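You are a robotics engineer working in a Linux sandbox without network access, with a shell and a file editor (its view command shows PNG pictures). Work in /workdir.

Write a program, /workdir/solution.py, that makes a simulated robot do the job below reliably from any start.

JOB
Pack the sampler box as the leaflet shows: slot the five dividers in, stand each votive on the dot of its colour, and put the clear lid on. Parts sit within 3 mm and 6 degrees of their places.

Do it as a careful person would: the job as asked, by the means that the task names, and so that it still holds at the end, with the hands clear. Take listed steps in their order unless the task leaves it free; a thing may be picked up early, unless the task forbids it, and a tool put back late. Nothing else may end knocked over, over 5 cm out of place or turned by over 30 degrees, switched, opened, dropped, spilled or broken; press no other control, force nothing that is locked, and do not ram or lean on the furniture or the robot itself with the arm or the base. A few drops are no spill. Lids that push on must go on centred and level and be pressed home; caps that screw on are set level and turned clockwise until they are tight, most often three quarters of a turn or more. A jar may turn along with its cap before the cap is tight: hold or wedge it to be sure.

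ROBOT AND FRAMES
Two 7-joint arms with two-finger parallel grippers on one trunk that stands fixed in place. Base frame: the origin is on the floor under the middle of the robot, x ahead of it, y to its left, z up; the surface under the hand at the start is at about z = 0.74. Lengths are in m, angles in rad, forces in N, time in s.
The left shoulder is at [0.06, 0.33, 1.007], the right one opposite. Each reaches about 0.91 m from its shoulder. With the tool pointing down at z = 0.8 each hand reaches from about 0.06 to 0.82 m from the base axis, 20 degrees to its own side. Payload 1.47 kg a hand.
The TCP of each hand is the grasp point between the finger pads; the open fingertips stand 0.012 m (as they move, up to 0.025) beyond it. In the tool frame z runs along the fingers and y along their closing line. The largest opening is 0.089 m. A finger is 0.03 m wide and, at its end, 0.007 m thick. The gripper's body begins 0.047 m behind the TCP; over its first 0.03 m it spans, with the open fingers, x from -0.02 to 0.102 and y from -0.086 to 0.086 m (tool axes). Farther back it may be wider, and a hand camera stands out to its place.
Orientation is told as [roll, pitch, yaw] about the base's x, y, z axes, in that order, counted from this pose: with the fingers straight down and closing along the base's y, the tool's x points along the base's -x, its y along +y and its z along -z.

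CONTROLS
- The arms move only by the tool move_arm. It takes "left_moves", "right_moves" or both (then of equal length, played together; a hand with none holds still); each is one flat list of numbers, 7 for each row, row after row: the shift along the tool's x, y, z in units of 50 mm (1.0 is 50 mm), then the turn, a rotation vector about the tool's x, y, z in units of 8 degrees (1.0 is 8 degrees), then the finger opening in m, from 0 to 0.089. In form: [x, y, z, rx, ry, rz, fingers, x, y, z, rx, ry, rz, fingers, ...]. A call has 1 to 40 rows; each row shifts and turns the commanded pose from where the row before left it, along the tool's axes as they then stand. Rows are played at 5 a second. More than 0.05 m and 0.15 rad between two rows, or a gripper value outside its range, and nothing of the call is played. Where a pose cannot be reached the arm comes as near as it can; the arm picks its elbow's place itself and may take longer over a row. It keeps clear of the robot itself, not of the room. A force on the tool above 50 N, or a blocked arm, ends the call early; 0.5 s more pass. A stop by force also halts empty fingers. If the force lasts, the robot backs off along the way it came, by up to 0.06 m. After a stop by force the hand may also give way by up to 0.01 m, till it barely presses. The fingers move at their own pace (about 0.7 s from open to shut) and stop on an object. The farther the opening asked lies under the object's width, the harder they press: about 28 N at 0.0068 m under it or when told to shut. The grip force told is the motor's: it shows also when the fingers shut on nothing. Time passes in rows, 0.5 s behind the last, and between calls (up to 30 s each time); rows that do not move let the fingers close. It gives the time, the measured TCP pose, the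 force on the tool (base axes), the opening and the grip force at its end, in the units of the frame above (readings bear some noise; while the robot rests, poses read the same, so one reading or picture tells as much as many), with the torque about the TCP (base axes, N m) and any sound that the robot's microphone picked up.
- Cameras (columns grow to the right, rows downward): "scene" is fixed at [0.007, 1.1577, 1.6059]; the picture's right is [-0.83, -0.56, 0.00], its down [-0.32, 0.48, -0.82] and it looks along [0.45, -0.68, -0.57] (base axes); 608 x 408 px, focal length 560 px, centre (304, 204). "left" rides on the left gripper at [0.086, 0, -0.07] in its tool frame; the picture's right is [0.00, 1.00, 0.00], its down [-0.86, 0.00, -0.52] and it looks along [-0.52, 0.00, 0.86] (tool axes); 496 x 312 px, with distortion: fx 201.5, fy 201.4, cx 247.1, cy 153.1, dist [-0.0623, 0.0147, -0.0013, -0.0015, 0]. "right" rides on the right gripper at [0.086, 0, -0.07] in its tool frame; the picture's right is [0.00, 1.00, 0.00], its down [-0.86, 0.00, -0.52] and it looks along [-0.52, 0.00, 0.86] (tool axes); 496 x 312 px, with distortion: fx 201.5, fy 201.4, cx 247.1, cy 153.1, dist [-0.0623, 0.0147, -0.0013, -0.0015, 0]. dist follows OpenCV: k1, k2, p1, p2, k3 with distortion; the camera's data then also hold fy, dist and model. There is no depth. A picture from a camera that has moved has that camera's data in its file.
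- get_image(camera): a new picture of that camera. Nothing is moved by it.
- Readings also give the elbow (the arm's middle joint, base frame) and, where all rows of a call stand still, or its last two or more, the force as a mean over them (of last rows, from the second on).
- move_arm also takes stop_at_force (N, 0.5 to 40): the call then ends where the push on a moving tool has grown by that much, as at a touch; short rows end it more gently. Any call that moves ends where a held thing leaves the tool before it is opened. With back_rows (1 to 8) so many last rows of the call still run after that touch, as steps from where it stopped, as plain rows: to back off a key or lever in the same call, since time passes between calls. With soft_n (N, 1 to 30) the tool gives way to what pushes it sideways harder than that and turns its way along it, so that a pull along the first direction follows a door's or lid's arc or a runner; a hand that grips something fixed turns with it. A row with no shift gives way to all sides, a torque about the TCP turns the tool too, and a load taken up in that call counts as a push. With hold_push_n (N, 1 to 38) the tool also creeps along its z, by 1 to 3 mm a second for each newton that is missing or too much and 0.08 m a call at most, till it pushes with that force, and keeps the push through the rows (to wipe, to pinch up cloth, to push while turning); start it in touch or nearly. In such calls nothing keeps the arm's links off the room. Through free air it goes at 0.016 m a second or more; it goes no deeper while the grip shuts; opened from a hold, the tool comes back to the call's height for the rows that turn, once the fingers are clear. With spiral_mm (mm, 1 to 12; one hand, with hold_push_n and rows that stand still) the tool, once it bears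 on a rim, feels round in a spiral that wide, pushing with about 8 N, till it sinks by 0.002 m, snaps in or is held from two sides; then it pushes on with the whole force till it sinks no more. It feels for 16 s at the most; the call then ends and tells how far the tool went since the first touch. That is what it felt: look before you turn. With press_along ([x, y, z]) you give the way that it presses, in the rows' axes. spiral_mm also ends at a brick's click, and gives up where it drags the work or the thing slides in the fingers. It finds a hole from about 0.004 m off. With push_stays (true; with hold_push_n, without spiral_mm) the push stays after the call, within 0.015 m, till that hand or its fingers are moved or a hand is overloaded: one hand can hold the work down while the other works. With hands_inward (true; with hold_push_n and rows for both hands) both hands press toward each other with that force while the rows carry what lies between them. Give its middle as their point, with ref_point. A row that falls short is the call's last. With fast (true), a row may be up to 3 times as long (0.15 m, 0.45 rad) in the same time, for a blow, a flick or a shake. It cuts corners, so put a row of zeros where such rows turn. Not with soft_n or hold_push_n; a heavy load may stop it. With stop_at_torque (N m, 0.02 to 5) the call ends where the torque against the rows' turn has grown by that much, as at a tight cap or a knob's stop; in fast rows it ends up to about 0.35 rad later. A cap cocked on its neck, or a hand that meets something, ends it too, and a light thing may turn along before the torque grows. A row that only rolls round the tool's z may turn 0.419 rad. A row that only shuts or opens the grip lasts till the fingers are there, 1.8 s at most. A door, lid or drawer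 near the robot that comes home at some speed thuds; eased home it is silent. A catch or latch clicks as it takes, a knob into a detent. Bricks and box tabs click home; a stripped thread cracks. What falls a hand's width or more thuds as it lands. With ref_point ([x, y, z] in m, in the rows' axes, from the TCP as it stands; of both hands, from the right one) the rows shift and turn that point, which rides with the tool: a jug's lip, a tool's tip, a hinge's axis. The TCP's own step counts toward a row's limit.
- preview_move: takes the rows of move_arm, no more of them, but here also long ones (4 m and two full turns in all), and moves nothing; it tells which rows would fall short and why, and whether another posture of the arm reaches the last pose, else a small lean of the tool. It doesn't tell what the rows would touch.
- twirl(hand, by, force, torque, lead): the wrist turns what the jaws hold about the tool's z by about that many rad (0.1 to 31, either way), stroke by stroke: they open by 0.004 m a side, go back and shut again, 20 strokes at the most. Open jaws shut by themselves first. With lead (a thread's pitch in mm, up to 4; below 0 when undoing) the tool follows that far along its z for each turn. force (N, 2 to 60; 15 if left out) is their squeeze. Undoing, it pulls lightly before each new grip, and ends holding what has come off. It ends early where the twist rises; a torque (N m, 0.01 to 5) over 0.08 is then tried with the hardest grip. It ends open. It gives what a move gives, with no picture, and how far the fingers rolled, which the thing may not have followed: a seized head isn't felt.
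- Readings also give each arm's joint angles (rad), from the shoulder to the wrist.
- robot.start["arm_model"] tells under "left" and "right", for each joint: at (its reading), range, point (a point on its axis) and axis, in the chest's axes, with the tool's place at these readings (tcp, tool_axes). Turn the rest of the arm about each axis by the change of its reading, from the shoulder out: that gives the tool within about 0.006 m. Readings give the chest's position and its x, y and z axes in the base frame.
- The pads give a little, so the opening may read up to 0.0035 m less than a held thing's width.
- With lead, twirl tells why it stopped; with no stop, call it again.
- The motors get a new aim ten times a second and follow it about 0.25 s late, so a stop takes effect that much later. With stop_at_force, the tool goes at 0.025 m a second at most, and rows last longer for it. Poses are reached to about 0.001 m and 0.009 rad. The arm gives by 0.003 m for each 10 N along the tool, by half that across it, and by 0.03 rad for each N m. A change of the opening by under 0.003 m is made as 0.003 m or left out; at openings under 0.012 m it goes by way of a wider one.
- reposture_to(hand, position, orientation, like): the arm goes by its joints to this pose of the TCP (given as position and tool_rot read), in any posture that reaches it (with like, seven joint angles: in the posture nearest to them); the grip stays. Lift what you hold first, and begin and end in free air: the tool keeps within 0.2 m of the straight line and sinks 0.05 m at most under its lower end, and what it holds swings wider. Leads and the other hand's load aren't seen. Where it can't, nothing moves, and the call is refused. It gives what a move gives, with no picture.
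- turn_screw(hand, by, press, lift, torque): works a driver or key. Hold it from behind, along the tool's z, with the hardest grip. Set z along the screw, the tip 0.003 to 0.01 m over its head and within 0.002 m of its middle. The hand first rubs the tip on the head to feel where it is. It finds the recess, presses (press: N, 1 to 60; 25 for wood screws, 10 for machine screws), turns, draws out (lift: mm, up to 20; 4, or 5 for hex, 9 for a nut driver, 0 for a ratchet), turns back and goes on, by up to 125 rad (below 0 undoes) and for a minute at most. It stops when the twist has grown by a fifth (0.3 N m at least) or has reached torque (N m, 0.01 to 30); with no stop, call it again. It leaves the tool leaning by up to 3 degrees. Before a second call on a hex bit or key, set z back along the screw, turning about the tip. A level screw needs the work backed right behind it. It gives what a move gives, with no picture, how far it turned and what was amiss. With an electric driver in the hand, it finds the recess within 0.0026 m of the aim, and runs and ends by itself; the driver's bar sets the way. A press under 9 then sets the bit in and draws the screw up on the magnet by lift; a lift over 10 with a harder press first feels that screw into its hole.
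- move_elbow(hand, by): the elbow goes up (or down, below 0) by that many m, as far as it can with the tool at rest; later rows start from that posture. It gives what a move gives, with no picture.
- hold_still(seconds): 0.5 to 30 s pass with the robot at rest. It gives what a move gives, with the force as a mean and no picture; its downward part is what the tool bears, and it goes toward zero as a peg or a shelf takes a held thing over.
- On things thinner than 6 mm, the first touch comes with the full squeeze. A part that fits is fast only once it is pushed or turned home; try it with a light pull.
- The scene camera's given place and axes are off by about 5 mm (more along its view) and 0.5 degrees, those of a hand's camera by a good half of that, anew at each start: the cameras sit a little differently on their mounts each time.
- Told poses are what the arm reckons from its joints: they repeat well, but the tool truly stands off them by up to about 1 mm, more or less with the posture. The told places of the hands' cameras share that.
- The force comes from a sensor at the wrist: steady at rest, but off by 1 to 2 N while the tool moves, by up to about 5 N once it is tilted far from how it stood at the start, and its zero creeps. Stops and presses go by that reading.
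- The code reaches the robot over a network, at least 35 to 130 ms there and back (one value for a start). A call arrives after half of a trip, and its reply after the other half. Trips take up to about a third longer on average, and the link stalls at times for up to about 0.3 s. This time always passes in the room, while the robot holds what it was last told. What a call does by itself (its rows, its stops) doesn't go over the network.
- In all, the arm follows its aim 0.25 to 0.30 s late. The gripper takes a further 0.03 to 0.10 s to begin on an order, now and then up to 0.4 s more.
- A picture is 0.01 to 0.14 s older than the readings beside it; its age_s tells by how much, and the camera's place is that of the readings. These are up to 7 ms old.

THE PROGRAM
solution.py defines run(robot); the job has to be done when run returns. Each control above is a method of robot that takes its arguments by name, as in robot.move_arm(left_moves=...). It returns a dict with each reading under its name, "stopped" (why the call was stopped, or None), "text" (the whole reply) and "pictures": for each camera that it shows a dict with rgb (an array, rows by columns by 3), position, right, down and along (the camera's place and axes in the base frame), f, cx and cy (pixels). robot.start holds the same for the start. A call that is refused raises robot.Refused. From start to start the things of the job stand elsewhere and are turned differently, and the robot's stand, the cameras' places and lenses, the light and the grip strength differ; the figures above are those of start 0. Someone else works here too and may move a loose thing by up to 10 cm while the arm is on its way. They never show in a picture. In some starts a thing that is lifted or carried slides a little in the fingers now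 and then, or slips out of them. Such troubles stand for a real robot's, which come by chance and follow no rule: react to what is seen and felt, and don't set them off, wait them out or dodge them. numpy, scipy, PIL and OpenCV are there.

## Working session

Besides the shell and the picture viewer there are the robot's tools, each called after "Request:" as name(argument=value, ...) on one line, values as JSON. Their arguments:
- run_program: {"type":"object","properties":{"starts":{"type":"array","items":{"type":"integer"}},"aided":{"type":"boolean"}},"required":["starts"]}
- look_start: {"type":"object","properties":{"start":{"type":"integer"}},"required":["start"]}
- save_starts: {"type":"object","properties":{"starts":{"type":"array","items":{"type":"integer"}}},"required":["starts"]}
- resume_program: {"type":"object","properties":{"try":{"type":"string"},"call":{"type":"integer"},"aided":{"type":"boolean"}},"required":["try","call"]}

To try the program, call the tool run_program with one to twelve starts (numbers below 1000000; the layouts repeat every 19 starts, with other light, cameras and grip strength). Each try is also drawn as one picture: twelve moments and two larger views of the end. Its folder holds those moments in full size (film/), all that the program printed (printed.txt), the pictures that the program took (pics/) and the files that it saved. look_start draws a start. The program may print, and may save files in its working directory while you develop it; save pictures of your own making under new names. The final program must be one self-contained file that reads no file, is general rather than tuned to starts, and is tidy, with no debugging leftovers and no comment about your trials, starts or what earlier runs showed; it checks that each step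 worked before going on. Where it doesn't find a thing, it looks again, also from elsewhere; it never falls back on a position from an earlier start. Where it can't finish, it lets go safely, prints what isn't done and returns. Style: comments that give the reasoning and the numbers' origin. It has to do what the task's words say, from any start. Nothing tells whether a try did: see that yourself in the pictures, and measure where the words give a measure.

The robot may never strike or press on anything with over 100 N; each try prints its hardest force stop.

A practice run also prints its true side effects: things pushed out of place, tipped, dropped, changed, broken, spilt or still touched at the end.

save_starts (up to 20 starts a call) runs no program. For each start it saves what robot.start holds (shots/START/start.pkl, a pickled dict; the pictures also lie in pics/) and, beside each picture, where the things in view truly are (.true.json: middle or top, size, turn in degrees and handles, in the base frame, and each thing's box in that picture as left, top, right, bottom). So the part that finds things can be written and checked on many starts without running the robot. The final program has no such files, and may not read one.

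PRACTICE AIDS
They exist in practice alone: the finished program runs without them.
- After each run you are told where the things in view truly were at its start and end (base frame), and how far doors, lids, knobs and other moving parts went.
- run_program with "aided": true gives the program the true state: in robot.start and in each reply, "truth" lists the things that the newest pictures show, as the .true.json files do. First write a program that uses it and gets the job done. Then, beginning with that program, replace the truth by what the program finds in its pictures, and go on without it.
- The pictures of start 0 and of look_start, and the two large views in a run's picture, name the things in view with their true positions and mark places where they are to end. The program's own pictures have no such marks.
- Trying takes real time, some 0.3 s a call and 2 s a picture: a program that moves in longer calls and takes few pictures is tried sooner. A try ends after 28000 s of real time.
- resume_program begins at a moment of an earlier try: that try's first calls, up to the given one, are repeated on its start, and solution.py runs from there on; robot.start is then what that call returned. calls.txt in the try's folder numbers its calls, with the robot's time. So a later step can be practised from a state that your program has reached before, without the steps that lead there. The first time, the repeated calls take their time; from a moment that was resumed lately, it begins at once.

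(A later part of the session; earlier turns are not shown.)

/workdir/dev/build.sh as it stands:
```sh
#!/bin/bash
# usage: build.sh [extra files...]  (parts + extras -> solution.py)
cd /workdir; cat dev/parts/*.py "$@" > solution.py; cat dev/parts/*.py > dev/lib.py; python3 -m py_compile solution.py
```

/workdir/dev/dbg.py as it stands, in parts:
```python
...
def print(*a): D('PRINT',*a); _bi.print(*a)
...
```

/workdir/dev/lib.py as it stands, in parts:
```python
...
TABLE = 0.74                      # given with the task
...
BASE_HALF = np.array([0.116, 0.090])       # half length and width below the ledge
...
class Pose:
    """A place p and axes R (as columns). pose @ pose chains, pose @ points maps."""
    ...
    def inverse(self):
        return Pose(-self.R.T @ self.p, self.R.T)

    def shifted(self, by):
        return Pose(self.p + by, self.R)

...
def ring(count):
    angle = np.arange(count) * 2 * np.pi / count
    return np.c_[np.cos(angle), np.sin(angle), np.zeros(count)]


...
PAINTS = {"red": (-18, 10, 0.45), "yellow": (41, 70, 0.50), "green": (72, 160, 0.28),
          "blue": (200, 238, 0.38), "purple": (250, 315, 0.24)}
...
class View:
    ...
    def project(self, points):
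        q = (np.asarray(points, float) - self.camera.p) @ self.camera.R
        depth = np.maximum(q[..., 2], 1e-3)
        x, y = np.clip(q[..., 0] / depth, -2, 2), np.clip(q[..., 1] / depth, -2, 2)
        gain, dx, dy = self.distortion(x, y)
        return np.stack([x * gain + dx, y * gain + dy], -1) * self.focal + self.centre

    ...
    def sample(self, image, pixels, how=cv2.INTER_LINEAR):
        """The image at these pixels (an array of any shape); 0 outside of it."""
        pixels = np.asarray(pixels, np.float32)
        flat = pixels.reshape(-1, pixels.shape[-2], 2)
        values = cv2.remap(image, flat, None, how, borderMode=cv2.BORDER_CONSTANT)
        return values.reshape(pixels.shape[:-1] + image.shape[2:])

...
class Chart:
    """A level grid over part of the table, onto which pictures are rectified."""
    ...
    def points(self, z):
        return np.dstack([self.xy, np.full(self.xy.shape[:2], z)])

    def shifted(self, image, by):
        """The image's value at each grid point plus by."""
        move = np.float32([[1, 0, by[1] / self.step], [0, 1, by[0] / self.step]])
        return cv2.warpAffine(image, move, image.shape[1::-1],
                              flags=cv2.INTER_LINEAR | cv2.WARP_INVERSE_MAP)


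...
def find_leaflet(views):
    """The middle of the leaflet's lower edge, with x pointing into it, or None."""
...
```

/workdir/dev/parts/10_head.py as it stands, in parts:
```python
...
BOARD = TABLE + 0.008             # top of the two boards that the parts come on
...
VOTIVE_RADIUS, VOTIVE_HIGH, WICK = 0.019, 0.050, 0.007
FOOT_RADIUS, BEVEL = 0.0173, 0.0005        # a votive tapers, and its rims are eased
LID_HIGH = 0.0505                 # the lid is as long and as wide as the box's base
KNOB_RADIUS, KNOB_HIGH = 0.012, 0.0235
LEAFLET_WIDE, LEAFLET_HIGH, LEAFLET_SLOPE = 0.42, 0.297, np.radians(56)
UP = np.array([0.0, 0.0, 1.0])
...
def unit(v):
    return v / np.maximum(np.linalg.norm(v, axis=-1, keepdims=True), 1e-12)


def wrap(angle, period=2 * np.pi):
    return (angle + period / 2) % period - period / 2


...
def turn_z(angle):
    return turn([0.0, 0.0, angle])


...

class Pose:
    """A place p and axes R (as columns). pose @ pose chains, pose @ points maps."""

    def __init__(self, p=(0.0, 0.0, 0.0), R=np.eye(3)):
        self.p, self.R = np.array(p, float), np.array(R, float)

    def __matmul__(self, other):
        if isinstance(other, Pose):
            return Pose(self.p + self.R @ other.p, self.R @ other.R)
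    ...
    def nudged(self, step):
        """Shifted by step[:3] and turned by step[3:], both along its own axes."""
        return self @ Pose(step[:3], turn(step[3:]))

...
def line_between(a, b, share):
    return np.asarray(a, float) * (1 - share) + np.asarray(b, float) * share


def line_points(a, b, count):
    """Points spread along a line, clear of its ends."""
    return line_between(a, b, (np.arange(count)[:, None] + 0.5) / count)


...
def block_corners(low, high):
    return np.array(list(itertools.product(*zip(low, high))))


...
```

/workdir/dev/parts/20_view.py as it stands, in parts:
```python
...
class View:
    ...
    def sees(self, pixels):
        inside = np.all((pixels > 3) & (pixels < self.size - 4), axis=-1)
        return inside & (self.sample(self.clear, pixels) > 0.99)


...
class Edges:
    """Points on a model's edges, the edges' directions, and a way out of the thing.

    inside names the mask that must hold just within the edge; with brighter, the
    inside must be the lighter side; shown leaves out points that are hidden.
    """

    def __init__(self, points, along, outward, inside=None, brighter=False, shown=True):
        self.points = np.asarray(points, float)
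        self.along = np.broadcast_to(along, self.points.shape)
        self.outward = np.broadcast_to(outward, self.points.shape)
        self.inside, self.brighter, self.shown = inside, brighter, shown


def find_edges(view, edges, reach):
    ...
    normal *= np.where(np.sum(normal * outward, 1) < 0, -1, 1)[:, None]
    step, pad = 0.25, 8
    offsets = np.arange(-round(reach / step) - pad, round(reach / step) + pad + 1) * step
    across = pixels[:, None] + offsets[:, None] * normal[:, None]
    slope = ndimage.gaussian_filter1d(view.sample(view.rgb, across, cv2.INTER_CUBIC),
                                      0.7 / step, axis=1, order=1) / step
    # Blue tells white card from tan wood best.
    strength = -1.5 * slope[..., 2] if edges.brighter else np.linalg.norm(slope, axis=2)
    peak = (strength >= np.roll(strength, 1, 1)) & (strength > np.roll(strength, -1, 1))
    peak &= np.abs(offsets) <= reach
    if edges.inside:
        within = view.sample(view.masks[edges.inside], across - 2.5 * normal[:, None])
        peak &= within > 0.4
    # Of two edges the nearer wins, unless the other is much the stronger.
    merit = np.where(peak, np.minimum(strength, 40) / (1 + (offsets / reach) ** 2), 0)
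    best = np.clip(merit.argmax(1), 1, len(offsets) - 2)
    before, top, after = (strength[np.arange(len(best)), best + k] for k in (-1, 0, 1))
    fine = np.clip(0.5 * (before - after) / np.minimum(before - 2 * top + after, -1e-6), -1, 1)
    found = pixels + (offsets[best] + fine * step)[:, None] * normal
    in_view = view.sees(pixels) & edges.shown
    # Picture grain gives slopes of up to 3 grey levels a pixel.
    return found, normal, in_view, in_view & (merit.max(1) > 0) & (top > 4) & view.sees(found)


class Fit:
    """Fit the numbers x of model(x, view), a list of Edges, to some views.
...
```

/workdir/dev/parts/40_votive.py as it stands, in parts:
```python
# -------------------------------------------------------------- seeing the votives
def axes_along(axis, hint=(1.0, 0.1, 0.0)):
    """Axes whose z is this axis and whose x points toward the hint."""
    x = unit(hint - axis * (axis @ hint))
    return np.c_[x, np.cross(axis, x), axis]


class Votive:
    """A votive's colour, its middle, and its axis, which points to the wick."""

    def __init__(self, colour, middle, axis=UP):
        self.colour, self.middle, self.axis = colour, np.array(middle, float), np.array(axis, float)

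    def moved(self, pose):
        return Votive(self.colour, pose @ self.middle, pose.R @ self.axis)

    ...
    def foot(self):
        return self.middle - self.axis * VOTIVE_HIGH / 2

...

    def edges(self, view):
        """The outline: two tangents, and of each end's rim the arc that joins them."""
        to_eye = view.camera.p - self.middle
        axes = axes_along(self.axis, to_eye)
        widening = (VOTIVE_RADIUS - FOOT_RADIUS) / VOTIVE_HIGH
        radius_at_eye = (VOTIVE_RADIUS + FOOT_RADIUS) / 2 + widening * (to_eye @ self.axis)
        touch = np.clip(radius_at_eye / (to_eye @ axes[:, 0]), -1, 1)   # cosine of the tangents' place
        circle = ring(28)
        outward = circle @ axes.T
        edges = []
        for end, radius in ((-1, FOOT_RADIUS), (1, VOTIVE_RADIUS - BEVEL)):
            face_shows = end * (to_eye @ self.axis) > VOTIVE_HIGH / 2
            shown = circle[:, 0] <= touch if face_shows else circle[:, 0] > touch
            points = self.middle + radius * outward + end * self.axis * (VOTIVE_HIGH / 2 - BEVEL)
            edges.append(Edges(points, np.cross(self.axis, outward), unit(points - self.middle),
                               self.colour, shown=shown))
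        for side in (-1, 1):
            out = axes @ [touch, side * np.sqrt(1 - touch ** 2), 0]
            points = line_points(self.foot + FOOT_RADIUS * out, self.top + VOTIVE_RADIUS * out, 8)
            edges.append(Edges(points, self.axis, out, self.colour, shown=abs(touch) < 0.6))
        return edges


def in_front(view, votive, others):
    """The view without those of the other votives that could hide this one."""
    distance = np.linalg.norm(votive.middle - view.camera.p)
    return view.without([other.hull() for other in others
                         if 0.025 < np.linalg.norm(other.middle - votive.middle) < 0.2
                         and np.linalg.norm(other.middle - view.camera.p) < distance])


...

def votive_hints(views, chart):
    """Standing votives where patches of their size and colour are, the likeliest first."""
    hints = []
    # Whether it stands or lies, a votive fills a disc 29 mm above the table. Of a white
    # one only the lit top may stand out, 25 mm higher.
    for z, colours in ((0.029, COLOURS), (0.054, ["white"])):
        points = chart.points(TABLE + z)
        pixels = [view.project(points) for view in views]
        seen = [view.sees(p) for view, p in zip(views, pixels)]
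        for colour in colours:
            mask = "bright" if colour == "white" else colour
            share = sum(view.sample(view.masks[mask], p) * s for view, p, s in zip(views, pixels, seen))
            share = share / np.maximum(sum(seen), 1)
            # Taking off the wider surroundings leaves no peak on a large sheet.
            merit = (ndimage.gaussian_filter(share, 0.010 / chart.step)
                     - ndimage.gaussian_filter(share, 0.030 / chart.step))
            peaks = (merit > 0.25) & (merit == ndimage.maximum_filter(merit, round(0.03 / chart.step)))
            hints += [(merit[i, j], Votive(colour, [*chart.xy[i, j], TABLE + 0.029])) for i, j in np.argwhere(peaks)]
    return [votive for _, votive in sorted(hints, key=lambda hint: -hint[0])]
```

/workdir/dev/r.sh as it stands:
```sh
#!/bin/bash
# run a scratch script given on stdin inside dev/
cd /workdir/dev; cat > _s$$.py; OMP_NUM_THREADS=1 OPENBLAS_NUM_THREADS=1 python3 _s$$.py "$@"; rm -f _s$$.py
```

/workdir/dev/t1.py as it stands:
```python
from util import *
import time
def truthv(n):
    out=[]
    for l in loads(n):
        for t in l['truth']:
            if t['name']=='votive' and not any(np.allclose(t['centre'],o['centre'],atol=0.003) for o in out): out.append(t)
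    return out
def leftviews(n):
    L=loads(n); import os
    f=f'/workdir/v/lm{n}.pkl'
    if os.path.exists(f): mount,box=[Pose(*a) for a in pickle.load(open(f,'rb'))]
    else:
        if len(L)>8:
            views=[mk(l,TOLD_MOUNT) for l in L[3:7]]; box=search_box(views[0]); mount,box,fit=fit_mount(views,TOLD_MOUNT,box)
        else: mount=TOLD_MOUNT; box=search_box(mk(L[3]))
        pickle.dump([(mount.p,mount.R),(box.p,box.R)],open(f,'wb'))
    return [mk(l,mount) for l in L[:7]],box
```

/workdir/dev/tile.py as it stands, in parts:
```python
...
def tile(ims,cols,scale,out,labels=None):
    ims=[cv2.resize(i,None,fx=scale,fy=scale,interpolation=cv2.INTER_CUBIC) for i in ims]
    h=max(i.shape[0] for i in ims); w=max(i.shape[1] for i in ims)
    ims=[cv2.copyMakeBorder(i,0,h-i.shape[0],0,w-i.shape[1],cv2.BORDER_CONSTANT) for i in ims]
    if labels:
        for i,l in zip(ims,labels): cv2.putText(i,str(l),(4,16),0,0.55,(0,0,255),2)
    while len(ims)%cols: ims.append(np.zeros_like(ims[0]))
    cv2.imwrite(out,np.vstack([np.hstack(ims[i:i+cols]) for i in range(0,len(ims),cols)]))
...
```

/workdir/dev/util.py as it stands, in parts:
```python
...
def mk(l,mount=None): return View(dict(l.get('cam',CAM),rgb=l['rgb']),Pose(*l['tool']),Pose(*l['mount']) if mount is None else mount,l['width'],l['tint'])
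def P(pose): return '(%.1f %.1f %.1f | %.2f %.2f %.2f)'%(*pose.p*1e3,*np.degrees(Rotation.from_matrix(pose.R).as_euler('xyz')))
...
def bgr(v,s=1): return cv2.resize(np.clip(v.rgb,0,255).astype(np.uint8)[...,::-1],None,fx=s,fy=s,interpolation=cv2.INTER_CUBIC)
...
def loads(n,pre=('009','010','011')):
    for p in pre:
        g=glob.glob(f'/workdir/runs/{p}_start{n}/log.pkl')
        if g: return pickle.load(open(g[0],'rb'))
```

```bash
cd /workdir/dev; python3 - <<'E'
p='/workdir/dev/parts/40_votive.py'; s=open(p).read()
i=s.index('def votive_hints')
s=s[:i]+'''def colour_patches(view, chart, mask):
    """How well a votive's patch of this mask fits at each place (0 to about 0.6).

    Whether it stands or lies, a votive fills a disc 29 mm above the table. Taking off
    the wider surroundings leaves no peak on a large sheet.
    """
    share = view.sample(view.masks[mask] * view.clear, view.project(chart.points(TABLE + 0.029)))
    return (cv2.GaussianBlur(share, (0, 0), 0.010 / chart.step)
            - cv2.GaussianBlur(share, (0, 0), 0.030 / chart.step))


def white_tops(view, chart):
    """The share of a top's rim that is sharp and lighter within; shadows are soft."""
    pixels = view.project(chart.points(TABLE + 0.054))
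    light = np.log(view.sample(view.balanced[..., 2].copy(), pixels) + 0.05)
    white = view.sample(view.masks["white"] * view.clear, pixels)
    return sum(np.clip((chart.shifted(light, 0.0155 * out) - chart.shifted(light, 0.0215 * out)) / 0.1, -1, 1)
               * chart.shifted(white, 0.0155 * out) for out in ring(20)) / 20


def votive_hints(view, chart, toppled_white=False):
    """Standing votives at the places where there seem to be any, the likeliest first."""
    merits = [(colour, colour_patches(view, chart, colour) / 0.27) for colour in PAINTS]
    merits.append(("white", white_tops(view, chart) / 0.65))
    if toppled_white:
        merits.append(("white", colour_patches(view, chart, "bright") / 0.4))
    hints = []
    for colour, merit in merits:
        peaks = (merit > 1) & (merit == ndimage.maximum_filter(merit, round(0.04 / chart.step)))
        hints += [(merit[i, j], Votive(colour, [*chart.xy[i, j], TABLE + 0.029])) for i, j in np.argwhere(peaks)]
    return [votive for _, votive in sorted(hints, key=lambda hint: -hint[0])]


'''
open(p,'w').write(s)
E
./build.sh; cat > t2.py <<'E'
from t1 import *
for n in range(19):
    views,box=leftviews(n); tr=truthv(n); t=time.time(); foot=find_leaflet(views[:4]); out=[]
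    ch=Chart([0.25,-0.1],[0.98,0.72],0.0025); allh=[]
    for v in views[:3]:
        hints=votive_hints(v,ch)
        hints=[h for h in hints if not np.all(np.abs(box.inverse()@h.middle)[:2]<BASE_HALF) and not((foot.inverse()@h.middle)[0]>0.01 and abs((foot.inverse()@h.middle)[1])<0.21)]
        allh+=[h for h in hints if not any(h.colour==o.colour and np.linalg.norm(h.middle-o.middle)<0.03 for o in allh)]
        out.append(''.join(sorted(h.colour[0] for h in hints)))
    print(n,''.join(sorted(h.colour[0] for h in allh)),out,'%.0fs'%(time.time()-t),flush=True)
E
python3 t2.py 2>&1 | cut -c1-200 | head -30
```

```text
0 bbggppprrwwwwwwwwwwwwyy ['bbggppprrwwwwwwwwwwwy', 'bbggpprrwwwwwyy', 'bggppwwwy'] 1s
1 bbggpprrwwwwwwwwwyy ['bggrrwwwwww', 'bbggpprrwwwwwwwwwwyy', 'bbggpprrwwwwwyy'] 1s
2 bbggpprrwwwwwyy ['bgrrww', 'bbggpprrwwwy', 'bbggpprwwwwwwwwwwwyy'] 1s
3 bbggpprrwwwwwwwwwwwyy ['grwwwwwwwwwy', 'bbggpprrwwwwwwwwyy', 'bbggpprrwwwwwwwwyy'] 1s
4 bbggpprrwwwwwwwwyy ['bbggpprrwwwwwwwwyy', 'bbggpprrwwwwwwyy', 'bbggpprwwwy'] 1s
5 bbggpprrwwwwwwwwwwyy ['bbggpprrwwwwwwwwwwyy', 'bbggprrwwwyy', 'bgppwyy'] 1s
6 bbggpprrwwwwwwwwwwwyy ['bbggpprrwwwwwwwwwwy', 'bbggpprwwwwwwyy', 'bbggpprrwwyy'] 1s
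7 bbggpprrwwwwwwwwyy ['bbggprrwwwwwwwwyy', 'bbggprrwwwwyy', 'bbggpprwwwwwwwwwyy'] 1s
8 bbggpprrwwwwwwwwwyy ['bgrwwwwwww', 'bbggpprrwwwwwwyy', 'bbggpprrwwwwwyy'] 1s
9 bbggpprrwwwwwwwwwy ['bgrwwwwwy', 'bbggpprrwwwwy', 'bbggpprrwwwwwwwwwy'] 1s
10 bbggpprrwwwwwyy ['grw', 'bbggpprrwwwwyy', 'bbggpprrwwwwwyy'] 1s
11 bbggpprrwwwwwwwwwyy ['bgrwwwwwwwy', 'bbggpprrwwyy', 'bbggpprrwwyy'] 1s
12 bbggpprrwwwwwwyyy ['gprwwy', 'bbggprrwwwwwyy', 'bbggpprrwwwwwwwwyy'] 1s
13 bbggpprrwwwwwwwwwwwwwwwwyy ['bbggprrwwwwwwwwwwwwwww', 'bbggpprrwwwwwwwwwwwwwyy', 'bbggpprrwwwwwyy'] 1s
14 bbggppprrwwwwwwwwwwwwwyyy ['gwwwwwwwwwwyy', 'bbggpprwwwwwwwwwwwwy', 'bbggpprrwwwwwyy'] 1s
15 bbggppprrwwwwwwwwwwwwyyyy ['rwwwwwwwwwyy', 'bbggpprrwwwwwwwwwwyy', 'bbggpprrwwwwwwyy'] 1s
16 bbggpprrwwwwwwwwwwwyyy ['gprwwwwwwwwy', 'bbggpprwwwwyy', 'bbggpprrwwwwwwwwwwyy'] 1s
17 bbggpprrwwwwwwwwwwwwwwyy ['bgrrwwwwwww', 'bbggpprrwwwwwwwwwyy', 'bbggpprwwwwwwwyy'] 1s
18 bbggpprrwwwwwwwwwwwyy ['bgprrw', 'bbggprrwwwwwyy', 'bbggpprrwwwwwwwwwyy'] 1s
```

```bash
cd /workdir/dev; ./r.sh <<'E'
from t1 import *
ims=[]
for n,k in((13,0),(13,1),(3,2),(14,0)):
    views,box=leftviews(n); v=views[k]; ch=Chart([0.25,-0.1],[0.98,0.72],0.0025); m=white_tops(v,ch); im=bgr(v,1.6)
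    for i,j in np.argwhere((m>0.65)&(m==ndimage.maximum_filter(m,16))):
        u=v.project(np.array([[*ch.xy[i,j],.794]]))[0]*1.6; cv2.putText(im,'%d'%(m[i,j]*100),tuple(u.astype(int).tolist()),0,0.5,(0,0,255),1)
    ims.append(im)
tile(ims,2,1,'/workdir/v/a.png')
E
```

```text
(no output)
```

View /workdir/v/a.png

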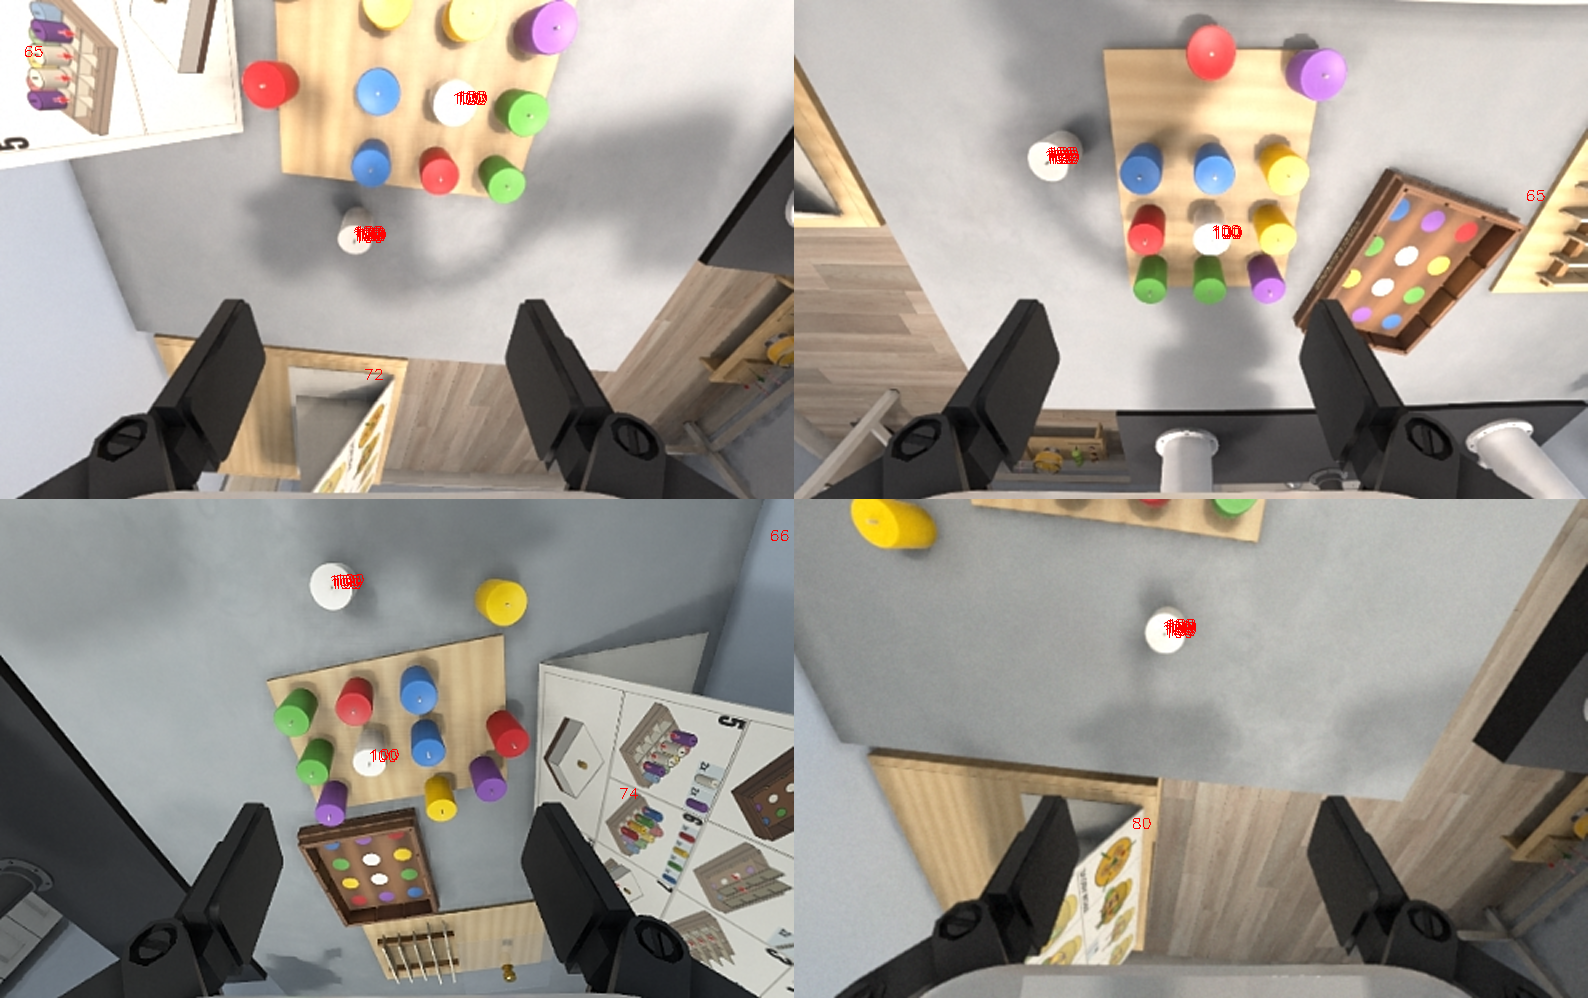

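```bash
cd /workdir/dev; python3 - <<'E'
p='/workdir/dev/parts/40_votive.py'; s=open(p).read()
s=s.replace('''    return sum(np.clip((chart.shifted(light, 0.0155 * out) - chart.shifted(light, 0.0215 * out)) / 0.1, -1, 1)
               * chart.shifted(white, 0.0155 * out) for out in ring(20)) / 20
''','''    share = sum(np.clip((chart.shifted(light, 0.0155 * out) - chart.shifted(light, 0.0215 * out)) / 0.1, -1, 1)
                * chart.shifted(white, 0.0155 * out) for out in ring(20)) / 20
    return cv2.GaussianBlur(share, (0, 0), 0.002 / chart.step)
''').replace("white_tops(view, chart) / 0.65","white_tops(view, chart) / 0.72")
open(p,'w').write(s)
E
./build.sh; python3 t2.py 2>&1 | cut -c1-200 | head -30
./r.sh <<'E'
from t1 import *
ims=[]
for n in (0,3,7,14):
    L=loads(n); ims+=[bgr(mk(l),1.2) for l in L[11:14]]
    if n==0: print([t for t in L[12]['truth'] if t['name'] not in('votive',)][:3]); print([P(Pose(*l['tool'])) for l in L[11:14]])
tile(ims,3,1,'/workdir/v/a.png')
E
```

```text
0 bbggppprrwwyy ['bbggppprrwwy', 'bbggpprrwyy', 'bggppwy'] 2s
1 bbggpprrwwyy ['bggrrw', 'bbggpprrwwyy', 'bbggpprrwwyy'] 2s
2 bbggpprrwwyy ['bgrrw', 'bbggpprrwy', 'bbggpprwwyy'] 1s
3 bbggpprrwwyy ['grwy', 'bbggpprrwwyy', 'bbggpprrwwyy'] 1s
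4 bbggpprrwwyy ['bbggpprrwwyy', 'bbggpprrwyy', 'bbggpprwwy'] 1s
5 bbggpprrwwyy ['bbggpprrwwyy', 'bbggprrwyy', 'bgppwyy'] 1s
6 bbggpprrwwyy ['bbggpprrwwy', 'bbggpprwyy', 'bbggpprrwyy'] 1s
7 bbggpprrwwyy ['bbggprrwwyy', 'bbggprrwyy', 'bbggpprwwyy'] 1s
8 bbggpprrwwyy ['bgrw', 'bbggpprrwwyy', 'bbggpprrwwyy'] 1s
9 bbggpprrwwy ['bgrwy', 'bbggpprrwy', 'bbggpprrwwy'] 1s
10 bbggpprrwwyy ['grw', 'bbggpprrwyy', 'bbggpprrwwyy'] 1s
11 bbggpprrwwyy ['bgrwy', 'bbggpprrwyy', 'bbggpprrwyy'] 1s
12 bbggpprrwwyyy ['gprwy', 'bbggprrwwyy', 'bbggpprrwwyy'] 1s
13 bbggpprrwwyy ['bbggprrww', 'bbggpprrwwyy', 'bbggpprrwyy'] 1s
14 bbggppprrwwwyyy ['gwwyy', 'bbggpprwwy', 'bbggpprrwwyy'] 1s
15 bbggppprrwwyyyy ['rwyy', 'bbggpprrwwyy', 'bbggpprrwwyy'] 1s
16 bbggpprrwwyyy ['gprwy', 'bbggpprwwyy', 'bbggpprrwwyy'] 1s
17 bbggpprrwwwyy ['bgrrw', 'bbggpprrwyy', 'bbggpprwwyy'] 1s
18 bbggpprrwwyy ['bgprr', 'bbggprrwyy', 'bbggpprrwwyy'] 1s
[{'name': 'sampler box', 'centre': [0.575, 0.094, 0.757], 'size': [0.232, 0.18, 0.035], 'yaw': -83.0, 'tilt': 0, 'foot_top_z': [0.74, 0.775]}, {'name': 'long divider', 'centre': [0.619, -0.173, 0.762], 'size': [0.214, 0.003, 0.028], 'yaw': -90.0, 'tilt': 0, 'foot_top_z': [0.748, 0.776]}, {'name': 'long divider', 'centre': [0.588, -0.173, 0.762], 'size': [0.214, 0.003, 0.028], 'yaw': -90.0, 'tilt': 0, 'foot_top_z': [0.748, 0.776]}]
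['(630.7 -196.1 977.8 | -179.95 -0.02 -74.65)', '(741.5 -177.3 930.5 | 179.81 -5.42 12.25)', '(734.9 -174.3 930.0 | 174.11 0.05 102.59)']
```

View /workdir/v/a.png

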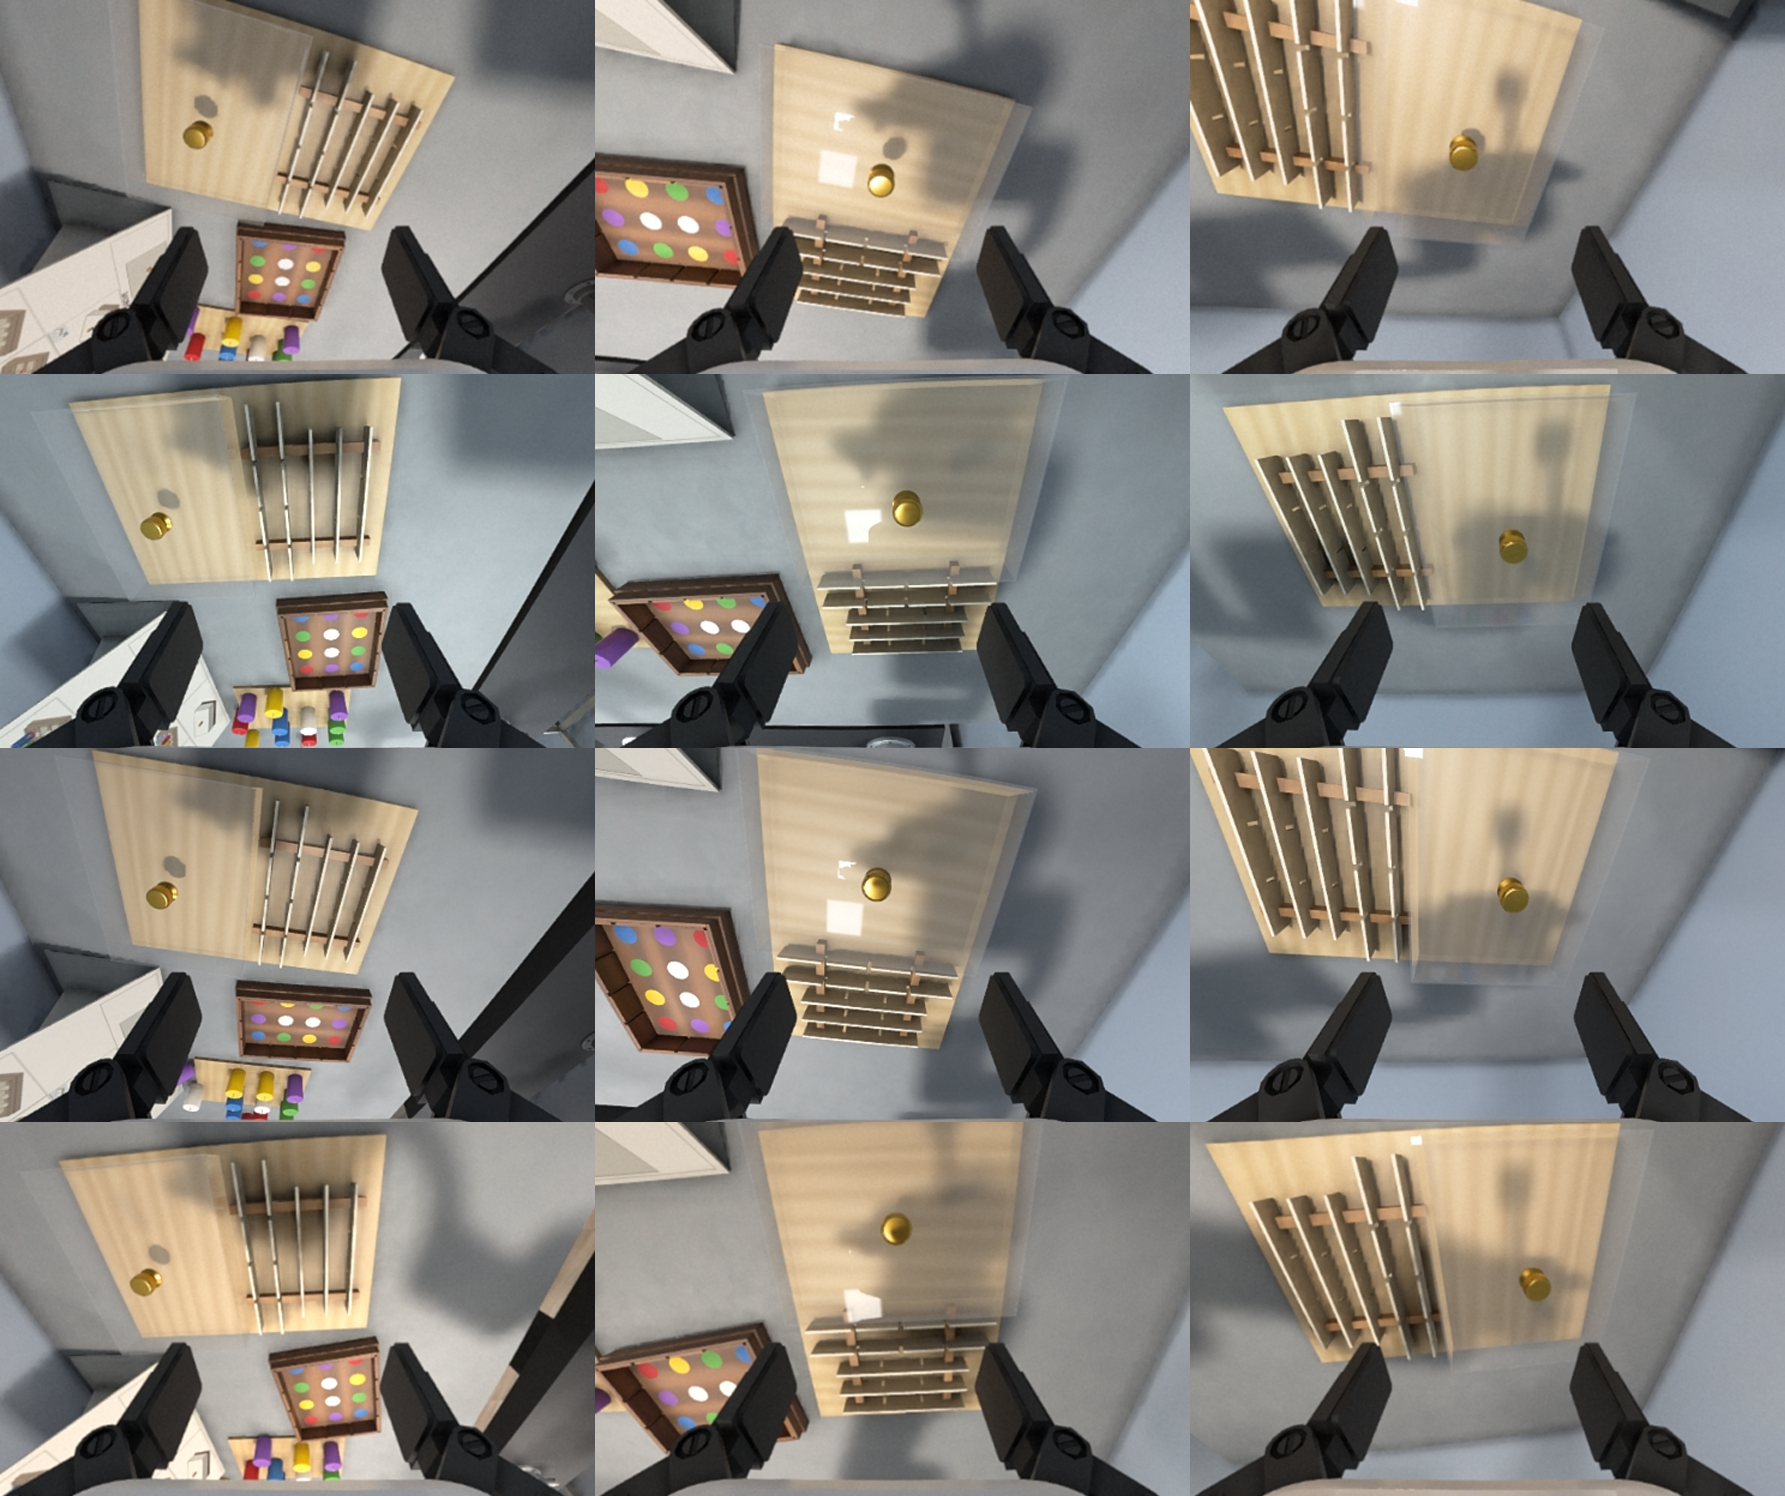

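```bash
cd /workdir/dev; python3 - <<'E'
p='/workdir/dev/parts/20_view.py'; s=open(p).read()
s=s.replace('''    inside names the mask that must hold just within the edge; with brighter, the
    inside must be the lighter side; shown leaves out points that are hidden.
    """

    def __init__(self, points, along, outward, inside=None, brighter=False, shown=True):
''','''    inside names the mask that must hold just within the edge; with brighter, the
    inside must be the lighter side; shown leaves out points that are hidden. A faint
    edge is straight, brighter, and shows only in the mean of many points.
    """

    def __init__(self, points, along, outward, inside=None, brighter=False, shown=True, faint=False):
''').replace("self.inside, self.brighter, self.shown = inside, brighter, shown","self.inside, self.brighter, self.shown, self.faint = inside, brighter or faint, shown, faint")
s=s.replace('''    peak = (strength >= np.roll''','''    # Picture grain gives slopes of up to 3 grey levels a pixel.
    least, most = (1.2, 4) if edges.faint else (4, 40)
    if edges.faint:
        strength = ndimage.uniform_filter1d(np.clip(strength, -12, 12), 11, axis=0)
    peak = (strength >= np.roll''').replace("np.minimum(strength, 40)","np.minimum(strength, most)")
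s=s.replace('''    # Picture grain gives slopes of up to 3 grey levels a pixel.
    return found, normal, in_view, in_view & (merit.max(1) > 0) & (top > 4) & view.sees(found)
''','''    return found, normal, in_view, in_view & (merit.max(1) > 0) & (top > least) & view.sees(found)


def cone_edges(view, foot, top, foot_radius, top_radius, inside=None):
    """A blunt cone's outline: two tangents, and of each end's rim the arc that joins them."""
    middle, axis, height = (foot + top) / 2, unit(top - foot), np.linalg.norm(top - foot)
    to_eye = view.camera.p - middle
    axes = axes_along(axis, to_eye)
    radius_at_eye = line_between(foot_radius, top_radius, 0.5 + to_eye @ axis / height)
    touch = np.clip(radius_at_eye / (to_eye @ axes[:, 0]), -1, 1)   # cosine of the tangents' place
    circle = ring(28)
    outward = circle @ axes.T
    edges = []
    for end, centre, radius in ((-1, foot, foot_radius), (1, top, top_radius)):
        face_shows = end * (to_eye @ axis) > height / 2
        points = centre - end * BEVEL * axis + (radius - BEVEL * (end > 0)) * outward
        edges.append(Edges(points, np.cross(axis, outward), unit(points - middle), inside,
                           shown=circle[:, 0] <= touch if face_shows else circle[:, 0] > touch))
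    for side in (-1, 1):
        out = axes @ [touch, side * np.sqrt(1 - touch ** 2), 0]
        edges.append(Edges(line_points(foot + foot_radius * out, top + top_radius * out, 8),
                           axis, out, inside, shown=abs(touch) < 0.6))
    return edges
''')
open(p,'w').write(s)
p='/workdir/dev/parts/40_votive.py'; s=open(p).read()
i=s.index('    def edges(self, view):'); j=s.index('def in_front')
s=s[:i]+'''    def edges(self, view):
        return cone_edges(view, self.foot, self.top, FOOT_RADIUS, VOTIVE_RADIUS, self.colour)


'''+s[j:]
i=s.index('def axes_along'); j=s.index('class Votive'); ax=s[i:j]; s=s[:i]+s[j:]
open(p,'w').write(s)
p='/workdir/dev/parts/10_head.py'; s=open(p).read()
s=s.replace('class Pose:',ax+'class Pose:')
s=s.replace("KNOB_RADIUS, KNOB_HIGH = 0.012, 0.0235","KNOB_RADIUS, KNOB_NECK, KNOB_HIGH = 0.012, 0.012, 0.0235     # the head sits on a neck")
open(p,'w').write(s)
E
cat >> parts/45_lid.py <<'E'
def lid_hull(lid):
    """lid is the middle of the top face, with x along the lid."""
    return lid @ block_corners([*-BASE_HALF, -LID_HIGH], [*BASE_HALF, 0.0])


def lid_edges(lid):
    """The top face's edges. The clear plastic adds only about 6 grey levels of blue."""
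    edges = []
    for axis, sign in itertools.product((0, 1), (-1, 1)):
        out, along = sign * np.eye(3)[axis], np.eye(3)[1 - axis]
        middle, span = out * BASE_HALF[axis], along * (BASE_HALF[1 - axis] - 0.004)
        edges.append(Edges(lid @ line_points(middle - span, middle + span, 100),
                           lid.R @ along, lid.R @ out, faint=True))
    return edges


def knob_edges(lid, view):
    return cone_edges(view, lid @ (KNOB_NECK * UP), lid @ (KNOB_HIGH * UP), KNOB_RADIUS, KNOB_RADIUS)


def fit_lid(views, lid, spread, reaches=(3, 2, 2)):
    fit = Fit(views, lambda x, view: lid_edges(lid.nudged(x)) + knob_edges(lid.nudged(x), view),
              np.zeros(6), spread, reaches)
    return lid.nudged(fit.x), fit


def search_knob(view, chart, z):
    """The rough place of the lid's top face, at height z, by its brass knob, or None."""
    head = (KNOB_NECK + KNOB_HIGH) / 2
    brass = view.sample(view.masks["brass"] * view.clear, view.project(chart.points(z + head)))
    merit = cv2.GaussianBlur(brass, (0, 0), 0.006 / chart.step) - 2 * cv2.GaussianBlur(brass, (0, 0), 0.02 / chart.step)
    if merit.max() < 0.15:
        return None
    lid = Pose([*chart.xy[np.unravel_index(merit.argmax(), merit.shape)], z])
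    fit = Fit([view], lambda x, view: knob_edges(lid.shifted([*x, 0.0]), view), [0, 0], [0.005, 0.005], (4, 3, 2))
    return lid.shifted([*fit.x, 0.0]), merit.max(), fit


def search_lid_yaw(views, lid):
    """The lid turned about its knob so that its outline fits best."""
    def score(pose):
        steps = []
        for view, edges in itertools.product(views, lid_edges(pose)):
            inner, outer = (view.project(edges.points + 0.002 * side * edges.outward) for side in (-1, 1))
            step = view.sample(view.rgb, inner)[:, 2] - view.sample(view.rgb, outer)[:, 2]
            steps.append(np.clip(step, -6, 6)[view.sees(inner) & view.sees(outer)])
        return np.concatenate(steps).sum()

    return max((lid @ Pose(R=turn_z(yaw)) for yaw in np.radians(np.arange(180))), key=score)


E
./build.sh; ./r.sh <<'E' 2>&1 | cut -c1-220 | head -50
from t1 import *
for n in range(19):
    L=loads(n)
    if len(L)<14: continue
    V=[mk(l) for l in L[11:14]]; d=max([t for l in L for t in l['truth'] if t['name']=='long divider'],key=lambda t:t['centre'][0])
    s='%d'%n
    for v in V[1:]:
        lid,m,f=search_knob(v,Chart([0.3,-0.6],[1.0,0.0],0.002),BOARD+LID_HIGH); k=lid.p
        lid=search_lid_yaw([v],lid); lid,f2=fit_lid([v],lid,[.002,.002,.002,1e-6,1e-6,.02])
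        s+=' | m%.2f s%.2f knob %s lid %s yaw %.2f s%.2f'%(m,f.support,np.round((k-d['centre'])[:2]*1e3,1),np.round(np.r_[(lid.p-d['centre'])[:2],lid.p[2]]*1e3,1),np.degrees(wrap(lid.yaw-np.radians(d['yaw']),np.pi)),f2.support)
    print(s)
E
```

```text
0 | m0.30 s0.41 knob [119.3  -1.3] lid [118.9  -2.  797.5] yaw 65.71 s0.30 | m0.47 s0.93 knob [109.2   0.5] lid [109.4   0.3 797.3] yaw 0.26 s0.86
1 | m0.50 s0.93 knob [109.8  -2.3] lid [110.   -2.6 798.5] yaw -66.99 s0.36 | m0.47 s0.95 knob [109.9  -2.1] lid [110.2  -2.7 797.3] yaw 0.80 s0.68
2 | m0.46 s0.70 knob [110.7   0.3] lid [110.4  -0.3 797.3] yaw -74.88 s0.39 | m0.49 s0.93 knob [108.   -0.4] lid [107.8  -1.2 797.3] yaw 0.16 s0.89
3 | m0.47 s0.89 knob [109.3   0.3] lid [109.    0.2 797.4] yaw 0.06 s0.65 | m0.49 s0.98 knob [109.2   0.4] lid [109.    0.  797.4] yaw 0.13 s0.88
4 | m0.51 s0.89 knob [108.9  -0.4] lid [108.3  -0.5 797.1] yaw -0.39 s0.88 | m0.48 s0.95 knob [108.6  -0.8] lid [108.7  -1.5 797.3] yaw -0.23 s0.83
5 | m0.53 s0.86 knob [109.1   1. ] lid [109.   1. 798.] yaw 0.29 s0.94 | m0.47 s0.91 knob [109.5   0.8] lid [109.8   0.6 797.7] yaw 0.14 s0.93
6 | m0.41 s0.77 knob [111.7  -0.4] lid [109.   -1.1 796.8] yaw 0.47 s0.71 | m0.47 s0.95 knob [108.4   0.3] lid [108.8  -0.9 796.8] yaw 0.48 s0.93
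7 | m0.45 s0.75 knob [110.7  -0. ] lid [109.1   0.  797.1] yaw -0.05 s0.92 | m0.48 s0.98 knob [108.9   0.5] lid [109.5   0.  797.1] yaw 0.30 s0.93
8 | m0.46 s0.91 knob [109.3   1.2] lid [109.    0.9 797.5] yaw 0.56 s0.76 | m0.47 s0.91 knob [109.4   0.9] lid [109.3   0.4 796.8] yaw 0.48 s0.87
10 | m0.47 s0.55 knob [111.9  -2.3] lid [110.4  -2.8 796.6] yaw 2.52 s0.28 | m0.48 s0.91 knob [109.3  -1.3] lid [109.3  -1.3 797.8] yaw -0.48 s0.97
11 | m0.39 s0.27 knob [ 43.7 218.3] lid [ 43.7 216.2 799. ] yaw 81.46 s0.30 | m0.47 s0.91 knob [109.5   0.6] lid [109.7   0.2 797.2] yaw 0.22 s0.97
13 | m0.49 s0.93 knob [109.6   1.6] lid [109.5   1.4 796.7] yaw -0.20 s0.78 | m0.46 s0.95 knob [108.9   1.5] lid [109.9   0.7 797. ] yaw 0.03 s0.78
14 | m0.50 s1.00 knob [108.8   1.2] lid [108.6   1.1 797.4] yaw -0.20 s0.84 | m0.48 s0.93 knob [108.8   1. ] lid [109.6   0.3 796.9] yaw -0.01 s0.75
15 | m0.49 s0.86 knob [111.5   0.5] lid [110.6   0.3 797.6] yaw 0.31 s0.75 | m0.48 s0.91 knob [109.8   0.6] lid [110.1  -0.1 797.6] yaw 0.60 s0.70
16 | m0.48 s0.28 knob [ 13.8 225.6] lid [ 16.3 219.2 802.3] yaw -47.94 s0.26 | m0.49 s0.84 knob [108.9   0.6] lid [109.3   0.1 797.2] yaw -0.08 s0.92
17 | m0.48 s0.45 knob [ 25.7 268. ] lid [ 28.7 263.2 802.7] yaw -18.54 s0.66 | m0.47 s0.95 knob [109.2   7.2] lid [109.1   6.9 797. ] yaw -0.07 s0.85
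18 | m0.50 s0.32 knob [ 22.5 239.3] lid [ 26.4 233.1 805.8] yaw -6.44 s0.56 | m0.47 s0.91 knob [109.6  -0.6] lid [109.4  -0.7 797.9] yaw 0.54 s0.96
```

```bash
cd /workdir/dev; python3 - <<'E'
p='/workdir/dev/parts/45_lid.py'; s=open(p).read()
s=s[:s.index('def search_knob')]+'''def knob_hints(view, chart, z):
    """Places of the lid's top face, at height z, where brass shows; the likeliest first."""
    head = (KNOB_NECK + KNOB_HIGH) / 2
    brass = view.sample(view.masks["brass"] * view.clear, view.project(chart.points(z + head)))
    brass = cv2.morphologyEx(brass, cv2.MORPH_CLOSE, np.ones((9, 9)))       # fills a highlight
    merit = (cv2.GaussianBlur(brass, (0, 0), 0.006 / chart.step)
             - 2 * cv2.GaussianBlur(brass, (0, 0), 0.02 / chart.step))
    peaks = np.argwhere((merit > 0.25) & (merit == ndimage.maximum_filter(merit, round(0.04 / chart.step))))
    return [Pose([*chart.xy[i, j], z]) for i, j in sorted(peaks, key=lambda peak: -merit[tuple(peak)])]


def search_lid(views, near):
    """Fit the knob near this place, then try the outline round it at every degree."""
    fit = Fit(views, lambda x, view: knob_edges(near.shifted(x), view), np.zeros(3),
              [0.005, 0.005, 0.004 if len(views) > 1 else 1e-6], (6, 4, 3, 2))
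    blues = [cv2.GaussianBlur(view.rgb[..., 2], (0, 0), 0.6) for view in views]

    def score(lid):
        total = 0.0
        for (view, blue), edges in itertools.product(zip(views, blues), lid_edges(lid)):
            across = edges.points + np.linspace(-0.003, 0.003, 5)[:, None, None] * edges.outward
            light = ndimage.uniform_filter1d(view.sample(blue, view.project(across)), 15, axis=1)
            step = np.max(light[:-2] - light[2:], axis=0)
            # Steps much stronger than the plastic's belong to other things.
            total += np.sum(((step > 2.5) & (step < 25))[view.sees(view.project(edges.points))])
        return total

    lid = max((Pose(near.p + fit.x, turn_z(yaw)) for yaw in np.radians(np.arange(180))), key=score)
    return fit_lid(views, lid, [0.002, 0.002, 0.002, 1e-6, 1e-6, 0.02])


'''
open(p,'w').write(s)
p='/workdir/dev/parts/10_head.py'; s=open(p).read()
s=s.replace("LID_HIGH = 0.0505 ","LID_HIGH = 0.0495 ").replace("0.012, 0.012, 0.0235","0.012, 0.013, 0.0245")
open(p,'w').write(s)
E
./build.sh; ./r.sh <<'E' 2>&1 | cut -c1-220 | head -50
from t1 import *
for n in range(19):
    L=loads(n)
    if len(L)<14: continue
    V=[mk(l) for l in L[11:14]]; d=max([t for l in L for t in l['truth'] if t['name']=='long divider'],key=lambda t:t['centre'][0])
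    s='%d'%n; t=time.time()
    for vs in ([V[1]],[V[2]],V[1:]):
        H=knob_hints(vs[0],Chart([0.3,-0.6],[1.0,0.0],0.002),BOARD+LID_HIGH); H=[h for h in H if h.p[1]<d['centre'][1]+.12]
        lid,f2=search_lid(vs,H[0])
        s+=' | %d lid %s yaw %.2f s%.2f'%(len(H),np.round(np.r_[(lid.p-d['centre'])[:2],lid.p[2]]*1e3,1),np.degrees(wrap(lid.yaw-np.radians(d['yaw']),np.pi)),f2.support)
    print(s,'%.1f'%(time.time()-t))
E
```

```text
0 | 1 lid [112.2   0.  798. ] yaw 53.48 s0.32 | 1 lid [109.4   0.4 797.3] yaw 0.22 s0.85 | 1 lid [109.3   0.4 797.4] yaw 0.19 s0.69 1.6
1 | 1 lid [109.1  -2.7 798.3] yaw -59.91 s0.31 | 1 lid [110.2  -2.7 797.3] yaw 0.80 s0.70 | 1 lid [110.2  -2.7 797.3] yaw 0.88 s0.60 1.5
2 | 1 lid [108.4  -0.3 797.5] yaw 0.16 s0.70 | 1 lid [107.8  -1.2 797.3] yaw 0.16 s0.88 | 1 lid [108.   -0.5 797.5] yaw 0.08 s0.74 1.6
3 | 1 lid [109.1   0.2 797.3] yaw 0.12 s0.65 | 1 lid [109.1   0.1 797.3] yaw 0.12 s0.88 | 1 lid [109.1   0.1 797.3] yaw 0.12 s0.77 0.8
4 | 1 lid [108.4  -0.5 797.1] yaw -0.39 s0.90 | 1 lid [108.7  -1.4 797.3] yaw -0.25 s0.83 | 1 lid [108.4  -0.9 797.6] yaw -0.41 s0.88 0.7
5 | 1 lid [109.    1.  797.9] yaw 0.28 s0.94 | 1 lid [109.8   0.6 797.7] yaw 0.19 s0.93 | 1 lid [109.3   1.  798.1] yaw 0.15 s0.91 0.7
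6 | 1 lid [110.5   0.2 796.7] yaw 44.11 s0.32 | 1 lid [108.8  -0.9 796.8] yaw 0.48 s0.91 | 1 lid [108.9  -1.1 796.8] yaw 0.50 s0.78 0.8
7 | 1 lid [109.1   0.  797.2] yaw -0.06 s0.93 | 1 lid [109.5   0.  797.1] yaw 0.29 s0.92 | 1 lid [109.2   0.  797.2] yaw 0.03 s0.89 1.0
8 | 1 lid [109.    0.8 797.5] yaw 0.56 s0.76 | 1 lid [109.3   0.5 796.8] yaw 0.48 s0.86 | 1 lid [109.1   0.9 797.2] yaw 0.47 s0.79 1.0
10 | 1 lid [108.8  -0.4 799.6] yaw -0.66 s0.62 | 1 lid [109.3  -1.3 797.8] yaw -0.49 s0.97 | 1 lid [109.2  -1.2 797.8] yaw -0.55 s0.76 1.2
11 | 1 lid [108.8   0.7 798. ] yaw 0.14 s0.51 | 1 lid [109.7   0.3 797.2] yaw 0.22 s0.98 | 1 lid [109.6   0.5 797.5] yaw 0.25 s0.70 0.8
13 | 1 lid [109.5   1.4 796.7] yaw -0.20 s0.78 | 1 lid [109.9   0.7 796.9] yaw 0.01 s0.77 | 1 lid [109.7   1.1 796.9] yaw -0.20 s0.81 1.0
14 | 1 lid [108.7   1.1 797.4] yaw -0.20 s0.83 | 1 lid [109.6   0.3 796.9] yaw -0.02 s0.75 | 1 lid [108.8   1.  797.6] yaw -0.30 s0.74 1.8
15 | 1 lid [110.6   0.3 797.6] yaw 0.29 s0.75 | 1 lid [110.1  -0.1 797.6] yaw 0.60 s0.70 | 1 lid [110.1   0.1 797.4] yaw 0.51 s0.73 1.3
16 | 1 lid [109.4   0.2 797.8] yaw 0.15 s0.65 | 1 lid [109.3   0.1 797.2] yaw -0.07 s0.92 | 1 lid [109.4   0.1 797.3] yaw 0.07 s0.76 1.1
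17 | 1 lid [110.4   7.4 798.7] yaw -57.89 s0.31 | 1 lid [109.1   6.9 797. ] yaw -0.06 s0.86 | 1 lid [109.2   7.  797.2] yaw -0.03 s0.76 1.1
18 | 1 lid [111.8   0.  797.6] yaw -47.27 s0.28 | 1 lid [109.4  -0.7 797.8] yaw 0.53 s0.98 | 1 lid [109.5  -0.6 797.8] yaw 0.64 s0.72 1.1
```

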